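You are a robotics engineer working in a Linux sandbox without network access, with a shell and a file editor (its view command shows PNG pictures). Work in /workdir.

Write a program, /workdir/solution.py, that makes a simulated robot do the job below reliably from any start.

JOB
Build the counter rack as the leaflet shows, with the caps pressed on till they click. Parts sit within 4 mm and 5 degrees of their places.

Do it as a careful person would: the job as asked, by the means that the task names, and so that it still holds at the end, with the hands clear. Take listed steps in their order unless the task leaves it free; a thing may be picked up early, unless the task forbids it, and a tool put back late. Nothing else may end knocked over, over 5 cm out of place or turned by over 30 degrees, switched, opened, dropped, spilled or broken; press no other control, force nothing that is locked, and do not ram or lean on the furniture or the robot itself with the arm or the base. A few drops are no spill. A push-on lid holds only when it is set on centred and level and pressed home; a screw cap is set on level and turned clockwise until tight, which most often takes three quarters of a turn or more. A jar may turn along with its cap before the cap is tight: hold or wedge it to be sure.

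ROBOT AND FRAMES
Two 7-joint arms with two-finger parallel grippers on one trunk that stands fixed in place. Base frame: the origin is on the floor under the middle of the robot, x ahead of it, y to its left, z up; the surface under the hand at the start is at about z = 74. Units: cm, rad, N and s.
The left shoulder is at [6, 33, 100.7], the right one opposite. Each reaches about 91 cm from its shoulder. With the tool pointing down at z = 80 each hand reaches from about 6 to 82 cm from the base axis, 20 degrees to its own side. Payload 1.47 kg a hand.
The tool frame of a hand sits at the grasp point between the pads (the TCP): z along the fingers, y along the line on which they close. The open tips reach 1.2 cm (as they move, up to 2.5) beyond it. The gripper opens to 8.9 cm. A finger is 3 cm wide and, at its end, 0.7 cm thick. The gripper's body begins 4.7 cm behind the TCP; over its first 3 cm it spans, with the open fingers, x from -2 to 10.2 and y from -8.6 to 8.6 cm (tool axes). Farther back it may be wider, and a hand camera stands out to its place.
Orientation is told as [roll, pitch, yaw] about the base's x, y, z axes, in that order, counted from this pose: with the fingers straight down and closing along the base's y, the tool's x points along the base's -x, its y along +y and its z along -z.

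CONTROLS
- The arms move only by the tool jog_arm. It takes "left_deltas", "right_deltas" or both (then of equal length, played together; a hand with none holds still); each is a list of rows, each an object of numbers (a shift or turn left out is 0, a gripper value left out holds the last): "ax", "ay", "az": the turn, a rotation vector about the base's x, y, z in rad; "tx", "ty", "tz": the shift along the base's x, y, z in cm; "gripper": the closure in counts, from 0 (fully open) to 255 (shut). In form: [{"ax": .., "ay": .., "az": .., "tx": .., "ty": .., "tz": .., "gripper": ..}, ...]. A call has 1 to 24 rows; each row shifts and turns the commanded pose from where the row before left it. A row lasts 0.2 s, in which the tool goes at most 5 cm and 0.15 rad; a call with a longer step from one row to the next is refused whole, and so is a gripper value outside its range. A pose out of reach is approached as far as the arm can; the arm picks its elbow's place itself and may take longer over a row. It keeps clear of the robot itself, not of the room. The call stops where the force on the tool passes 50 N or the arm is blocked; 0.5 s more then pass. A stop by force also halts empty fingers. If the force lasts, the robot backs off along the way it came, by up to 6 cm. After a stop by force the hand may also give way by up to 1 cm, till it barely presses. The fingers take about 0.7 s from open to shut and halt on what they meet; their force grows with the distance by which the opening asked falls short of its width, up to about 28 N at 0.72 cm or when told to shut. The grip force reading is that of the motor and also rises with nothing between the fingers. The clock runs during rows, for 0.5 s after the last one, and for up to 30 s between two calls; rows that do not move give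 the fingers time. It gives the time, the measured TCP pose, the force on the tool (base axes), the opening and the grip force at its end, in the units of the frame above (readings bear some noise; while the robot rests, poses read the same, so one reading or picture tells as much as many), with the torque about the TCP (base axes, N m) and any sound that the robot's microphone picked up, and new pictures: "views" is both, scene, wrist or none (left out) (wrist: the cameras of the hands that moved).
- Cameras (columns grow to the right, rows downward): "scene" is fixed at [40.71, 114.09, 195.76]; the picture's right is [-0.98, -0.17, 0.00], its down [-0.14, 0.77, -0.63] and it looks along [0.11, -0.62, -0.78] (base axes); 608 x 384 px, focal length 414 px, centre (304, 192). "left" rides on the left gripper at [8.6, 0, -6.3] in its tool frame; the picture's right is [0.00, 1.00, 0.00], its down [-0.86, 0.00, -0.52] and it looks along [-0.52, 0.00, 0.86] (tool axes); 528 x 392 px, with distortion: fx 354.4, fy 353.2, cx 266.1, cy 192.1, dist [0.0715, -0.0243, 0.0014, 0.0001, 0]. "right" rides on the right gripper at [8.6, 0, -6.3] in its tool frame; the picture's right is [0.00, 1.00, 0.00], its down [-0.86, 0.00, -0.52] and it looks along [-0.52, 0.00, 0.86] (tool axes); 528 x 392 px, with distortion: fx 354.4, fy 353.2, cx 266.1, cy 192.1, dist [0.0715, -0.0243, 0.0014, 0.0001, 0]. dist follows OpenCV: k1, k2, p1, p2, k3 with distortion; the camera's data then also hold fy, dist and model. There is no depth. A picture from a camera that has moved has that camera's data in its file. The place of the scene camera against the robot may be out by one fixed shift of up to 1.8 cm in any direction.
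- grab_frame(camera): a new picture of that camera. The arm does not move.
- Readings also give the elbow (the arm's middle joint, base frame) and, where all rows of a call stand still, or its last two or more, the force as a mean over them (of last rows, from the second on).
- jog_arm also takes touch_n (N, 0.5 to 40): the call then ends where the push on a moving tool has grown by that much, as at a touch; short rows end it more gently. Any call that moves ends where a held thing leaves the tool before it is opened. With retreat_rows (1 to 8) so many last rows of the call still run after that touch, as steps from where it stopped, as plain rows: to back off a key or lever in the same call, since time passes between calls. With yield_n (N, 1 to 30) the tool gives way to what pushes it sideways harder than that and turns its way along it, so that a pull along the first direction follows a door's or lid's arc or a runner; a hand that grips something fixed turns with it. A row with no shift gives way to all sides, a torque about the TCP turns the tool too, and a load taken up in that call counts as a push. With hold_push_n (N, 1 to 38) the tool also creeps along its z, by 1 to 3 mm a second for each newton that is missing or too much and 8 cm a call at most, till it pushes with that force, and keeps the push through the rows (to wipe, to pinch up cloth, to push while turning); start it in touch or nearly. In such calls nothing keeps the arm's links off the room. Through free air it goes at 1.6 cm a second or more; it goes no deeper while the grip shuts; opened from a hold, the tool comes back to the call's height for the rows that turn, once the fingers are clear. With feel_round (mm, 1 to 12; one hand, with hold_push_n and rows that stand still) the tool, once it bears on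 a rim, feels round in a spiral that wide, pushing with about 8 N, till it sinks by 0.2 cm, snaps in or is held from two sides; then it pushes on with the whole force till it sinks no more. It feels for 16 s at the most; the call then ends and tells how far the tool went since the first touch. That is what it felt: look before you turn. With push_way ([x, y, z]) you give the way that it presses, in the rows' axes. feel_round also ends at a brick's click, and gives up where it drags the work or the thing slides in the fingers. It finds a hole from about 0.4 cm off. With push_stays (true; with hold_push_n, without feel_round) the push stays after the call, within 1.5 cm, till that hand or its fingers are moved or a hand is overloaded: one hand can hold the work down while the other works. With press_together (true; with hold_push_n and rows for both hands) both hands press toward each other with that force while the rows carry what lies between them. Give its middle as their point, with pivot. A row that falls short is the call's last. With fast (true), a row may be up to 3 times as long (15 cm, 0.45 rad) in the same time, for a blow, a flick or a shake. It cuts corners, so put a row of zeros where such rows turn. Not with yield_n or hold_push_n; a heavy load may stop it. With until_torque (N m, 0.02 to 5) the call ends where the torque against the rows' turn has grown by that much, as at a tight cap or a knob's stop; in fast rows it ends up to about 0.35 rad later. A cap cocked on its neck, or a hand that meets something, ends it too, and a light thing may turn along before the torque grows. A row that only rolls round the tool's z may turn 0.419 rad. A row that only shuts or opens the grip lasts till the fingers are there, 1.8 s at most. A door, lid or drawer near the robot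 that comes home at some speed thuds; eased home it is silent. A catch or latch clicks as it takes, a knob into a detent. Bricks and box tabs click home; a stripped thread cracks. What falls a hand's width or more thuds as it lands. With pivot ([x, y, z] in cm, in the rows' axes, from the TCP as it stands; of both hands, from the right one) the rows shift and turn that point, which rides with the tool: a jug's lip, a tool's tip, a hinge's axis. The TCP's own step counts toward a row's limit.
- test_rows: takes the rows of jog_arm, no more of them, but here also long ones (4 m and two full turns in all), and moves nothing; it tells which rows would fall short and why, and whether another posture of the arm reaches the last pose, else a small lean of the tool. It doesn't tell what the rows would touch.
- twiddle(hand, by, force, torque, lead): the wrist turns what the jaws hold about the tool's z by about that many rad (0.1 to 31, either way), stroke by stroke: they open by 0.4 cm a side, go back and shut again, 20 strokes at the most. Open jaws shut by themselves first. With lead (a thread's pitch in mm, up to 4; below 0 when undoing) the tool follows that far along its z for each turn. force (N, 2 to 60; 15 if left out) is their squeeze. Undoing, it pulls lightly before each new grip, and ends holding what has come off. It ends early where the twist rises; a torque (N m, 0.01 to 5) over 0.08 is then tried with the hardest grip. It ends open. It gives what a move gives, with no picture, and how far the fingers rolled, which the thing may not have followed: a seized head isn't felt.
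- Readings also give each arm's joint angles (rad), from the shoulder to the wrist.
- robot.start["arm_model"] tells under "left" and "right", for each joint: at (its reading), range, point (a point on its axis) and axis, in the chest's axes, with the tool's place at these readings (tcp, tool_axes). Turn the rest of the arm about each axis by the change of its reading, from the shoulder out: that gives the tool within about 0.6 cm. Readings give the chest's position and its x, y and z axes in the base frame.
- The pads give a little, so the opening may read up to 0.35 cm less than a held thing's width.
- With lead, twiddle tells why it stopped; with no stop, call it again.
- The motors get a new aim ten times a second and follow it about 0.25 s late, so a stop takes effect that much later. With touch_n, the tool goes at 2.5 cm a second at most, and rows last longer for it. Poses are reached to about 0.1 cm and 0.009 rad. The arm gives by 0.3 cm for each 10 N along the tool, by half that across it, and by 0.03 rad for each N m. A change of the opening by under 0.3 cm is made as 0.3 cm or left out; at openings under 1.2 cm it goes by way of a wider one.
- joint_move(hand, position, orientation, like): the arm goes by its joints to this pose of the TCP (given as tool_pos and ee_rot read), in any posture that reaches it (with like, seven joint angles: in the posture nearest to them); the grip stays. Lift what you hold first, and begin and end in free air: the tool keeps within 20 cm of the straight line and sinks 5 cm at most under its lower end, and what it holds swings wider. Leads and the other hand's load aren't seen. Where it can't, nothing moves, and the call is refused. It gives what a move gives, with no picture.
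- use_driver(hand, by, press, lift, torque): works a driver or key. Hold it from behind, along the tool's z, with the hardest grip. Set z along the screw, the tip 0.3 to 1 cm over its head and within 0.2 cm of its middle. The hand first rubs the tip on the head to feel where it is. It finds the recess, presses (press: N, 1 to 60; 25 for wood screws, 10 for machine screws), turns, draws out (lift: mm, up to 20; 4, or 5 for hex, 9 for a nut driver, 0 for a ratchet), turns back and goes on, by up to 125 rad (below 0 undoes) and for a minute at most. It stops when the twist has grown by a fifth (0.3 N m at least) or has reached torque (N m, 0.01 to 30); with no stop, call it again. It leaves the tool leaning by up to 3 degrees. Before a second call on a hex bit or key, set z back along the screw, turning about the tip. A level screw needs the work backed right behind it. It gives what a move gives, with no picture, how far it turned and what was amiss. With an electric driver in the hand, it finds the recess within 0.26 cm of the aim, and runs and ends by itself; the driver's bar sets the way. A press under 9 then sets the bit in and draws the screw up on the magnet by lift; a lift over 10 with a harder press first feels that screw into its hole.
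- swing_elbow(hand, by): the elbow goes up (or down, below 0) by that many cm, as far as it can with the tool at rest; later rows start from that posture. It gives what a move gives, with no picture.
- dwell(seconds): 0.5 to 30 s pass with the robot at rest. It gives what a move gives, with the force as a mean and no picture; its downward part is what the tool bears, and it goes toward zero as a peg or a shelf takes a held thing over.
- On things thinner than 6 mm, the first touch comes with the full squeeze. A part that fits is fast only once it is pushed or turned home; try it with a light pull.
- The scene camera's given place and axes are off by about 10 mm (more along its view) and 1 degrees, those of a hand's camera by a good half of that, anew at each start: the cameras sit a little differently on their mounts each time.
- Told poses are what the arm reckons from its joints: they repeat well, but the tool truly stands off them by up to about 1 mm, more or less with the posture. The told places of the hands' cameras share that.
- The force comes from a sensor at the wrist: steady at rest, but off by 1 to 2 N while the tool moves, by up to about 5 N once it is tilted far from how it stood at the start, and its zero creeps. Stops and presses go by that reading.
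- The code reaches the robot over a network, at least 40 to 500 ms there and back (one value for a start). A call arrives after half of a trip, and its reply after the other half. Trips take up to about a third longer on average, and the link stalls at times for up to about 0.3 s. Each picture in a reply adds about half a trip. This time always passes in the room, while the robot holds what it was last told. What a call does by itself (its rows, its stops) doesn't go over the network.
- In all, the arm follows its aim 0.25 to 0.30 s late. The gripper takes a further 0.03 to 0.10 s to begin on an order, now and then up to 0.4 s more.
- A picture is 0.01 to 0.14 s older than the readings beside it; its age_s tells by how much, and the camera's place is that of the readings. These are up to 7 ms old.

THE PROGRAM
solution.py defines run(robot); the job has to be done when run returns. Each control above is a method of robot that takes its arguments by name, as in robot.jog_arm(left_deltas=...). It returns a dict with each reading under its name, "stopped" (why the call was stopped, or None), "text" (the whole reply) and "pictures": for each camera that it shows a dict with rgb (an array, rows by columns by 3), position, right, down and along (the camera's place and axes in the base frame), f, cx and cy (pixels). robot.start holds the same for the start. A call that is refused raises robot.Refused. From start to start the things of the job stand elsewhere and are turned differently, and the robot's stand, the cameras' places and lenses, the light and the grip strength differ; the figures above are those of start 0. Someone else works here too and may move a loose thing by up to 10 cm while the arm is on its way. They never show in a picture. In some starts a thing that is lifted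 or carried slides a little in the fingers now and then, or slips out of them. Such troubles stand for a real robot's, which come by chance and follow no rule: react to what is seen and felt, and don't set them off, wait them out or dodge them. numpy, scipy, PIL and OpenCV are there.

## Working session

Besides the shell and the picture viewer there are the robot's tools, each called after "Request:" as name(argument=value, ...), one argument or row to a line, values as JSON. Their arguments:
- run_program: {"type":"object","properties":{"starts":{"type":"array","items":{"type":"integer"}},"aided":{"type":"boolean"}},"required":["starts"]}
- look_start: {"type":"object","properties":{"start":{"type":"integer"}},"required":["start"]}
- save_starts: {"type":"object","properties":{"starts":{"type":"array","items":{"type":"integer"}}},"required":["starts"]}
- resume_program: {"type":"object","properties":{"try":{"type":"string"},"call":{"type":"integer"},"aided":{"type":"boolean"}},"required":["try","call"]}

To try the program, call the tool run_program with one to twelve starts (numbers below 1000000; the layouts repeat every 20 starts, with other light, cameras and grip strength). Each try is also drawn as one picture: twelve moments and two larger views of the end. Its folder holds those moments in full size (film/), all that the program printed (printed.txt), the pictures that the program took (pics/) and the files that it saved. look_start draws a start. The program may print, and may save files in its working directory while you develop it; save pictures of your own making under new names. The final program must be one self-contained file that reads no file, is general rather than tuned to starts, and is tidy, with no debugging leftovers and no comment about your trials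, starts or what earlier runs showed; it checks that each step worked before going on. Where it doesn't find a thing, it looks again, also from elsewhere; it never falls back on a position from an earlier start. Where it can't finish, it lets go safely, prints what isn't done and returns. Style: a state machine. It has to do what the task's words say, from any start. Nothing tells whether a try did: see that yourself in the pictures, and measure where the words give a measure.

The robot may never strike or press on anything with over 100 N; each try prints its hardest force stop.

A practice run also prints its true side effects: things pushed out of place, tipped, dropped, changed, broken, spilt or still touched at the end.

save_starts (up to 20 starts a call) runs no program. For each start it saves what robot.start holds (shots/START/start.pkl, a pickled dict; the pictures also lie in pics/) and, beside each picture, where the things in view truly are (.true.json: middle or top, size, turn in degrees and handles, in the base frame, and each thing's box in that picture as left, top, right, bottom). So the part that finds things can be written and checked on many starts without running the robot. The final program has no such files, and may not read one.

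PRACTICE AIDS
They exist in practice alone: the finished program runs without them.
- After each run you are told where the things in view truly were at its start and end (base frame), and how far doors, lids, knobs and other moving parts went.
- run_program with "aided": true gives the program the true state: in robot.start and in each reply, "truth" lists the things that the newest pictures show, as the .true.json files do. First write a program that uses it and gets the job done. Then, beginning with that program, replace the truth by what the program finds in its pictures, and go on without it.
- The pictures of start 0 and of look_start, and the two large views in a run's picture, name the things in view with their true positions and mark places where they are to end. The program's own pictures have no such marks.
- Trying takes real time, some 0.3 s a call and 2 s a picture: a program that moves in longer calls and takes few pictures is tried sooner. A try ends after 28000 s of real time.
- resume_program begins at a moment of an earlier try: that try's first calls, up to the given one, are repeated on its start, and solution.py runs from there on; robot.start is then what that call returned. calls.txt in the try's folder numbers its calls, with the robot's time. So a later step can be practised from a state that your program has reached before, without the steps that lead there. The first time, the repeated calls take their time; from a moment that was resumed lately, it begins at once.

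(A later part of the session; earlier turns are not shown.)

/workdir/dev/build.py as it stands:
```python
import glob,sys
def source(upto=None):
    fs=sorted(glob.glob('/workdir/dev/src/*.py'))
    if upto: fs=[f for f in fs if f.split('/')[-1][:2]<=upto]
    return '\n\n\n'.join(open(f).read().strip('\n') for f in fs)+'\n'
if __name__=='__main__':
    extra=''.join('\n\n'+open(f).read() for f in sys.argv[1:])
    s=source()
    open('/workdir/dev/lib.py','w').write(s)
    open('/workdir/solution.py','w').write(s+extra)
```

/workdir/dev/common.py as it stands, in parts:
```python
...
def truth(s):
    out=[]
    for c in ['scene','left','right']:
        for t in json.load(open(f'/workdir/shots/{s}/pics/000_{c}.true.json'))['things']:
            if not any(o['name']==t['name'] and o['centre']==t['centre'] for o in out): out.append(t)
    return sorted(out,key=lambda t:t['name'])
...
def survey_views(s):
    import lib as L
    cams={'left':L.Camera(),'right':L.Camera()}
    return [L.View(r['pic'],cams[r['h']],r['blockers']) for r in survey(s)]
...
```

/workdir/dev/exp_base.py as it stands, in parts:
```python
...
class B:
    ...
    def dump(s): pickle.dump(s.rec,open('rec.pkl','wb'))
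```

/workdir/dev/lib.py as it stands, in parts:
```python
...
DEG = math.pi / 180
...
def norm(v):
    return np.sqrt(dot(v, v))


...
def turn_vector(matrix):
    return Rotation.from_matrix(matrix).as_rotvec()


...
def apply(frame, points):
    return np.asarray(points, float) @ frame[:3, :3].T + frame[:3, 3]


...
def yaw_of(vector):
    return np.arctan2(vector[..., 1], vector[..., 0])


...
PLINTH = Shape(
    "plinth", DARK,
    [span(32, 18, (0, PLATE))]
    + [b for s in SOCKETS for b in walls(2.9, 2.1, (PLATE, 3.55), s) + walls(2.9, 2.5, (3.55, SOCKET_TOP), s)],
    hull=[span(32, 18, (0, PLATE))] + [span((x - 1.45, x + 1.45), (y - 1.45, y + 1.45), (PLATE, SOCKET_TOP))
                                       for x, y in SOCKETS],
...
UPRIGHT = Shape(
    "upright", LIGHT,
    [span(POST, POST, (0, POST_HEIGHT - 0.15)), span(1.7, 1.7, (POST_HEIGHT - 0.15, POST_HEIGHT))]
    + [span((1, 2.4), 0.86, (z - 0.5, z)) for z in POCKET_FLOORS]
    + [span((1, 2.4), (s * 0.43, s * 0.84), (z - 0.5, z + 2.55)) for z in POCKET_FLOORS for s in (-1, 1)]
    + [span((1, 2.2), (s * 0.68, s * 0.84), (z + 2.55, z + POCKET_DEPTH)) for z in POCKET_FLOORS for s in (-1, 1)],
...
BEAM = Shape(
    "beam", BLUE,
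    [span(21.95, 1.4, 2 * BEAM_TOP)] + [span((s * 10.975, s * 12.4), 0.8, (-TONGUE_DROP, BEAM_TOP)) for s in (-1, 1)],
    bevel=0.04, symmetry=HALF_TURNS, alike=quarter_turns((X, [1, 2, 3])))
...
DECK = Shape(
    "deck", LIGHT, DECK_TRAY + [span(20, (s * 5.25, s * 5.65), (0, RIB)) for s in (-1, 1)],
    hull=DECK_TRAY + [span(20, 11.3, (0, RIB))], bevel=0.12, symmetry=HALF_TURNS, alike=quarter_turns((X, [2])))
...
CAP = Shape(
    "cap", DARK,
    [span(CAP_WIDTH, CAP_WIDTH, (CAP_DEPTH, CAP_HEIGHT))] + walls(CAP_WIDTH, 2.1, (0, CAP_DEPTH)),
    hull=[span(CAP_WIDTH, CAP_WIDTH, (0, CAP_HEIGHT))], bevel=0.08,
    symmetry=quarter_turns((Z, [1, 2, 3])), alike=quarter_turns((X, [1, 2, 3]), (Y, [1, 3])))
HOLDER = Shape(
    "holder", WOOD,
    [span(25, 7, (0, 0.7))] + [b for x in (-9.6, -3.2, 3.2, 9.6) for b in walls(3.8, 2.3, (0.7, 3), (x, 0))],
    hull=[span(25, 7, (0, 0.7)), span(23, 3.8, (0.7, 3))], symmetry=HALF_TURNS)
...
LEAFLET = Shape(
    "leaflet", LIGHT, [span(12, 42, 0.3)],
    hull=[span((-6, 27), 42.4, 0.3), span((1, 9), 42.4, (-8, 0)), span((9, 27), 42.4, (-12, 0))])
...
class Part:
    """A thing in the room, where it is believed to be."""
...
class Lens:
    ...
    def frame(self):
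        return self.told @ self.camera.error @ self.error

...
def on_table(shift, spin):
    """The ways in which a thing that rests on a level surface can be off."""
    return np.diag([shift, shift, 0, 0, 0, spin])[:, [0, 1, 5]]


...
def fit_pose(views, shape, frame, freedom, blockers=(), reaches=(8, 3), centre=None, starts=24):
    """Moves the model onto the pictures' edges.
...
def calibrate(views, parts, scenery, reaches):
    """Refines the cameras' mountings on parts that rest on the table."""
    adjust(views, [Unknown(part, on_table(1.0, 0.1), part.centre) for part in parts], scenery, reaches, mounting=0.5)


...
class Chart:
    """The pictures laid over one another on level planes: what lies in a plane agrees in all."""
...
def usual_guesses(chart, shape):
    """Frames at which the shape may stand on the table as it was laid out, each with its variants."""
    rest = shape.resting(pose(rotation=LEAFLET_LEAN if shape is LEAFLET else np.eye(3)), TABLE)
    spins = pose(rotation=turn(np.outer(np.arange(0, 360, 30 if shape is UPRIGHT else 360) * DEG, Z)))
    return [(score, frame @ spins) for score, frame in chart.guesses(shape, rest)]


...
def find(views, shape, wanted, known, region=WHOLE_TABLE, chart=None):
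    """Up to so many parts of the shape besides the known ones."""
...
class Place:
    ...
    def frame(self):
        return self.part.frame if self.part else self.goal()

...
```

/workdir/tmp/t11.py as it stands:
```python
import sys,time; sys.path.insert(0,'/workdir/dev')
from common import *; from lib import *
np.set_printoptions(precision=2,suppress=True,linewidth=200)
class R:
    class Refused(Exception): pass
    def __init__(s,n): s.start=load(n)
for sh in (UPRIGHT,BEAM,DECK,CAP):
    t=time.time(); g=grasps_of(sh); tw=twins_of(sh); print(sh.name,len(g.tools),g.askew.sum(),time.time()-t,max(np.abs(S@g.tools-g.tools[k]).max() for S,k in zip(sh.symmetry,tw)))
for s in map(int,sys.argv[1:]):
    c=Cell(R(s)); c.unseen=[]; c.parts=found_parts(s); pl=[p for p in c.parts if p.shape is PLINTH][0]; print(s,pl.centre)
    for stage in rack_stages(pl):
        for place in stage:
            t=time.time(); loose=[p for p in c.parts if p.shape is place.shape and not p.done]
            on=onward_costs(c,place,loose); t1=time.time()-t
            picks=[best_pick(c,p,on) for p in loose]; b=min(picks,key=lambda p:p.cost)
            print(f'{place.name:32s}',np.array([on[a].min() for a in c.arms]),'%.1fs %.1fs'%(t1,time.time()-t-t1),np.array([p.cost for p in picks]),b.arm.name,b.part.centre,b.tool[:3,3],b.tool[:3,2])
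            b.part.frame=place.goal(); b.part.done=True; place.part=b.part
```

View /workdir/start0/pics/000_scene.png

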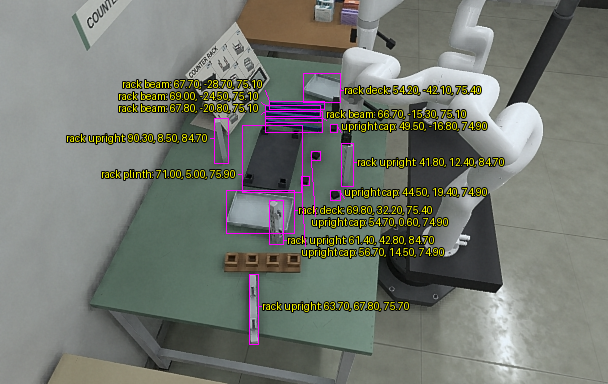

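```bash
cd /workdir && cat > tmp/t9.py <<'EOF'
import sys,time; sys.path.insert(0,'/workdir/dev')
from common import *; from lib import *
import lib
np.set_printoptions(precision=2,suppress=True,linewidth=200)
NAME={'rack upright':UPRIGHT,'rack beam':BEAM,'rack deck':DECK,'upright cap':CAP,'rack plinth':PLINTH,'upright holder':HOLDER}
for s in map(int,sys.argv[1:]):
    V=survey_views(s); t=time.time()
    c=Chart(V); g=max(usual_guesses(c,PLINTH),key=lambda g:g[0])[1][0]
    P=[Part(PLINTH,fit_pose(V,PLINTH,g,on_table(1,.05),reaches=(14,8)).frame)]
    calibrate(V,P,P,(16,10,6,3,2)); c=Chart(V)
    for sh,n in [(DECK,2),(BEAM,4),(HOLDER,1),(LEAFLET,1),(UPRIGHT,4),(CAP,4)]:
        f=find(V,sh,n,P,chart=c); P+=f
        if len(f)<n: print('MISSING',sh.name)
        if sh is BEAM: calibrate(V,[p for p in P if p.level],P,(4,2))
    calibrate(V,[p for p in P if p.level and p.shape not in (LEAFLET,HOLDER)],P,(3,2))
    err={}
    for T in truth(s):
        sh=NAME.get(T['name'])
        if sh is None: continue
        p=min([p for p in P if p.shape is sh],key=lambda p:norm(p.centre-T['centre']))
        e=apply(p.frame,sh.bounds.mean(1))-T['centre']
        per=360/len(sh.symmetry); ey=(yaw_of(p.frame[:3,0])/DEG-T['yaw']-90*(sh is HOLDER)+per/2)%per-per/2 if T['tilt']<3 else 0
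        err.setdefault(sh.name[:3],[]).append((norm(e),abs(ey)))
    print(s,'%.0fs'%(time.time()-t),' '.join(f"{k} {np.max(v,0)[0]:.2f}/{np.max(v,0)[1]:.0f}" for k,v in err.items()), [np.r_[v.camera.error[:3,3],turn_vector(v.camera.error[:3,:3])/DEG] for v in (V[0],V[-1])])
    pickle.dump([(p.shape.name,p.frame) for p in P],open(f'/workdir/tmp/found{s}.pkl','wb'))
EOF
python3 dev/build.py; export OMP_NUM_THREADS=1 OPENBLAS_NUM_THREADS=1; (python3 tmp/t9.py 0 1 8 > tmp/o1 &  python3 tmp/t9.py 17 18 9 > tmp/o2; wait); cat tmp/o1 tmp/o2
```

```text
0 19s bea 0.21/0 dec 0.29/0 pli 0.06/0 upr 0.15/1 cap 0.19/0 [array([-0.15,  0.3 , -0.18,  0.33,  0.8 ,  0.23]), array([ 0.18, -0.38, -0.37, -0.24,  0.09,  0.16])]
1 23s bea 0.25/1 dec 0.33/0 upr 0.14/1 cap 0.22/1 [array([-0.16, -0.01, -1.09,  0.33,  0.48,  0.09]), array([-0.33, -0.02, -1.11,  0.19,  0.06, -0.43])]
8 18s bea 0.20/1 dec 0.25/1 pli 0.15/0 upr 0.17/1 cap 0.16/0 hol 0.23/0 [array([-0.6 ,  0.45, -0.31, -0.2 , -0.2 ,  0.47]), array([-0.02, -0.09,  0.52, -0.3 , -0.17,  0.25])]
17 19s bea 0.20/1 dec 0.17/0 pli 0.17/0 upr 0.25/1 cap 0.22/1 [array([-0.59, -0.2 ,  0.05,  0.12, -0.08, -0.24]), array([ 0.8 , -0.33,  0.18,  0.3 ,  0.56,  0.29])]
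18 17s bea 0.08/0 dec 0.18/0 upr 0.24/1 cap 0.12/0 [array([-0.2 , -0.47,  0.21,  0.29, -0.43,  0.1 ]), array([-0.36,  0.23,  0.85, -0.71,  0.33, -0.65])]
9 17s bea 0.19/0 dec 0.24/0 pli 0.09/0 upr 0.21/1 cap 0.17/0 [array([-0.26,  0.03, -0.78,  0.27, -0.55, -0.31]), array([ 0.11, -0.03, -0.37,  0.34,  0.56, -0.05])]
```

```bash
cd /workdir && export OMP_NUM_THREADS=1 OPENBLAS_NUM_THREADS=1; sed -e "s/print(f'{place.name:32s}'.*/out.append('%s%s%.0f'%(place.shape.name[0],b.arm.name[0].upper(),b.cost))/" -e "s/^    for stage in rack_stages(pl):/    out=[]\n    for stage in rack_stages(pl):/" -e "s/; print(s,pl.centre)//" tmp/t11.py > tmp/t12.py; echo "    print(s,pl.centre[:2].round(),' '.join(out),flush=True)" >> tmp/t12.py; (python3 tmp/t12.py 0 1 2 3 4 5 6 7 8 9 > tmp/o1 &  python3 tmp/t12.py 10 11 12 13 14 15 16 17 18 19 > tmp/o2; wait); cat tmp/o1 tmp/o2
```

```text
upright 852 262 0.2810251712799072 0.0
beam 956 0 0.19085478782653809 1.7763568394002505e-15
deck 524 0 0.17424225807189941 1.3322676295501878e-15
cap 808 520 0.13460206985473633 1.7763568394002505e-15
0 [71.  5.] uL3 uL3 uL6 uL9 bR13 bR6 dL6 bR12 bR4 dR6 cL4 cR5 cL3 cL4
1 [66. -0.] uL3 uL6 uL3 uL9 bR12 bR4 dL5 bR6 bR3 dR5 cL4 cR4 cL3 cLinf
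2 [66.  5.] uL3 uL5 uL4 uL9 bL7 bR3 dR4 bR6 bR3 dL5 cL5 cR4 cL3 cLinf
3 [71. -0.] uL3 uL4 uL2 uL8 bR14 bR5 dR6 bR11 bR4 dL7 cL4 cR5 cL3 cLinf
4 [ 66. -10.] uR3 uR4 uL3 uL4 bR8 bR5 dR5 bR5 bR3 dL8 cL4 cR4 cL3 cLinf
5 [66. -0.] uL3 uL6 uL4 uL8 bR13 bR3 dR5 bR6 bR4 dL5 cL4 cR4 cL4 cR4
6 [66.  5.] uL2 uL10 uL3 uL9 bR14 bR7 dR4 bLinf bR4 dL5 cL4 cL4 cL3 cL4
7 [ 66. -10.] uL3 uR6 uL3 uL7 bR7 bR5 dR5 bR5 bR5 dL5 cL4 cR4 cL3 cLinf
8 [66. -5.] uL9 uL10 uL5 uLinf bR7 bR4 dR5 bR6 bR4 dL5 cL4 cR4 cL3 cLinf
9 [66. 10.] uL3 uL3 uL3 uL5 bL8 bR5 dR4 bL6 bR3 dL7 cL4 cR4 cL3 cR3
upright 852 262 0.2009584903717041 0.0
beam 956 0 0.1687488555908203 1.7763568394002505e-15
deck 524 0 0.17816972732543945 1.3322676295501878e-15
cap 808 520 0.13148951530456543 1.7763568394002505e-15
10 [66.  0.] uL2 uL4 uL3 uL9 bR13 bR3 dR4 bR5 bR3 dL9 cL4 cR4 cL3 cL4
11 [66.  5.] uL2 uR3 uL2 uL9 bL5 bR4 dL5 bL5 bR4 dR5 cL4 cR4 cL3 cL3
12 [71. 10.] uL4 uL5 uL2 uL6 bR15 bR8 dL6 bR12 bR7 dR6 cL5 cR5 cL4 cR4
13 [ 66. -10.] uR3 uL7 uL2 uL4 bR6 bR4 dR4 bR5 bR3 dL6 cL4 cR4 cL3 cR4
14 [66. -0.] uL3 uR6 uL3 uL9 bR14 bR4 dL5 bR5 bR4 dR5 cL4 cR4 cL4 cR3
15 [66. -0.] uL2 uL6 uL8 uL11 bR13 bR4 dL5 bR6 bR3 dR5 cL4 cR4 cL3 cR4
16 [66.  0.] uL2 uL3 uL3 uL9 bR13 bR4 dR5 bR5 bR5 dL4 cL4 cR4 cL3 cLinf
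17 [71. -5.] uL3 uL7 uL4 uL8 bR14 bR5 dR5 bR10 bR6 dL8 cL4 cR5 cL4 cLinf
18 [66.  0.] uL4 uL3 uL4 uL10 bR13 bR4 dR5 bR6 bLinf dL5 cL4 cR4 cR5 cL7
19 [66.  5.] uL3 uL6 uLinf uLinf bL7 bR4 dR5 bR6 bR10 dL5 cL4 cR4 cL4 cLinf
```

```bash
cd /workdir
cat runs/005_start7/calls.txt | cut -c1-220 | head -60; grep -il "sound\|click" runs/00[2-5]*/*.txt; cat dev/exp_base.py | head -70
```

```text
1 2.1 s joint_move
2 5.9 s joint_move
3 6.2 s grab_frame
4 9.3 s joint_move
5 9.5 s grab_frame
6 15.8 s joint_move
7 16.0 s grab_frame
8 22.4 s joint_move
9 27.5 s joint_move
10 27.7 s grab_frame
11 29.5 s joint_move
12 29.7 s grab_frame
13 31.6 s joint_move
14 31.9 s grab_frame
15 34.1 s joint_move
16 34.3 s grab_frame
17 36.3 s joint_move
18 36.5 s grab_frame
19 41.7 s joint_move
20 43.0 s dwell
21 44.2 s jog_arm
22 44.4 s grab_frame
23 46.0 s jog_arm
24 47.4 s jog_arm
25 48.7 s dwell
26 48.9 s grab_frame
27 50.8 s jog_arm
28 55.8 s joint_move
29 56.0 s grab_frame
30 57.2 s jog_arm
31 57.4 s grab_frame
32 60.3 s jog_arm
33 63.1 s jog_arm
34 65.7 s jog_arm
35 69.7 s jog_arm
36 71.2 s jog_arm
37 72.6 s jog_arm
38 74.7 s jog_arm
39 76.9 s jog_arm
40 80.2 s jog_arm
41 82.3 s jog_arm
42 85.7 s jog_arm
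43 86.7 s jog_arm
44 89.0 s jog_arm
45 90.5 s joint_move
46 96.8 s joint_move
47 97.1 s grab_frame
48 99.3 s jog_arm
49 100.6 s dwell
50 102.1 s jog_arm
51 102.3 s grab_frame
52 103.8 s jog_arm
53 105.3 s jog_arm
54 106.6 s dwell
55 106.9 s grab_frame
56 109.1 s jog_arm
57 112.0 s joint_move
58 113.3 s dwell
59 113.5 s grab_frame
60 114.8 s joint_move
import pickle,time
np.set_printoptions(precision=3,suppress=True,linewidth=160)
CAM=np.array([8.6,0,-6.3]); AL=np.array([-0.5175,0,0.8557])
class B:
    def __init__(s,robot):
        s.r=robot; s.last=d=robot.start; s.rec=[]
        chest=pose(d['chest position'],np.array(d['chest axes']).T)
        s.K={h:Kinematics(d['arm_model'][h],chest) for h in ['left','right']}
    def q(s,h): return np.array(s.last[h+'_joint angles'])
    def T(s,h): return pose(s.last[h+'_tool_pos'],Rotation.from_euler('xyz',s.last[h+'_ee_rot']).as_matrix()@TOOL_DOWN)
    def jm(s,h,T,q=None):
        K=s.K[h]
        if q is None:
            i,Q=K.solve(T,240,0.2)
            if not len(Q): print('no ik',T[:3,3]); return False
            P=K.frames(Q)[0]
            c=np.abs(Q-s.q(h))@np.array([1,1,1,1,1,1,.3])-0.15*P[:,3,2]-0.1*P[:,4,2]
            q=Q[np.argmin(c)]
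        t0=s.last['t']; t1=time.time()
        try: s.last=s.r.joint_move(hand=h,position=[float(v) for v in T[:3,3]],orientation=[float(v) for v in Rotation.from_matrix(T[:3,:3]@TOOL_DOWN).as_euler('xyz')],like=[float(v) for v in q])
        except s.r.Refused as e: print('refused',e,s.q(h),q); return False
        e=difference(T,s.T(h))
        print('jm',h,T[:3,3],'err',e[0],round(norm(e[1]),3),'dq',s.q(h)-q,'dt %.1f real %.1f'%(s.last['t']-t0,time.time()-t1),s.last['stopped'])
        return True
    def go(s,h,T,grip=None,step=4.5,**kw):
        d,w=difference(s.T(h),T)
        n=max(1,int(np.ceil(max(norm(d)/step,norm(w)/0.14))))
        row={k:float(v/n) for k,v in zip(['tx','ty','tz','ax','ay','az'],[*d,*w])}
        if grip is not None: row['gripper']=grip
        rows=[row]*n; q0=s.q(h)
        while rows:
            c,rows=rows[:24],rows[24:]
            s.last=s.r.jog_arm(**{h+'_deltas':c},**kw)
            if s.last['stopped']: break
        e=difference(T,s.T(h))
        print('go',h,T[:3,3],'err',e[0],round(norm(e[1]),3),'F',s.last[h+'_contact_force'],s.last[h+'_torque'],'q-pred',s.q(h)-s.K[h].follow(q0,s.T(h)[None],8)[0][0],s.last['stopped'])
    def grip(s,h,c):
        s.last=s.r.jog_arm(**{h+'_deltas':[dict(gripper=c)]})
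        print('grip',c,s.last[h+'_opening'],s.last[h+'_finger_force'])
    def snap(s,h,tag=''):
        t=time.time(); r=s.r.grab_frame(camera=h)
        s.rec.append(dict(h=h,tag=tag,pic=r['pictures'][h],truth=r.get('truth'),state={k:v for k,v in s.last.items() if k not in('pictures','truth','text')}))
    def viewpose(s,target,yaw,pitch,dist,roll=0):
        """camera looks along heading yaw, pitch below horizontal"""
        al=heading(yaw)*math.cos(pitch)-Z*math.sin(pitch); rt=turn(al*roll)@heading(yaw-math.pi/2)
        Rc=np.stack([rt,cross(al,rt),al],1); M=np.stack([Y,cross(AL,Y),AL],1)
        R=Rc@M.T
        return pose(np.array(target)-al*dist-R@CAM,R)
    def view(s,h,target,yaw,pitch,dist,roll=0,tag=''):
        if s.jm(h,s.viewpose(target,yaw*DEG,pitch*DEG,dist,roll*DEG)): s.snap(h,tag)
    def dump(s): pickle.dump(s.rec,open('rec.pkl','wb'))
```

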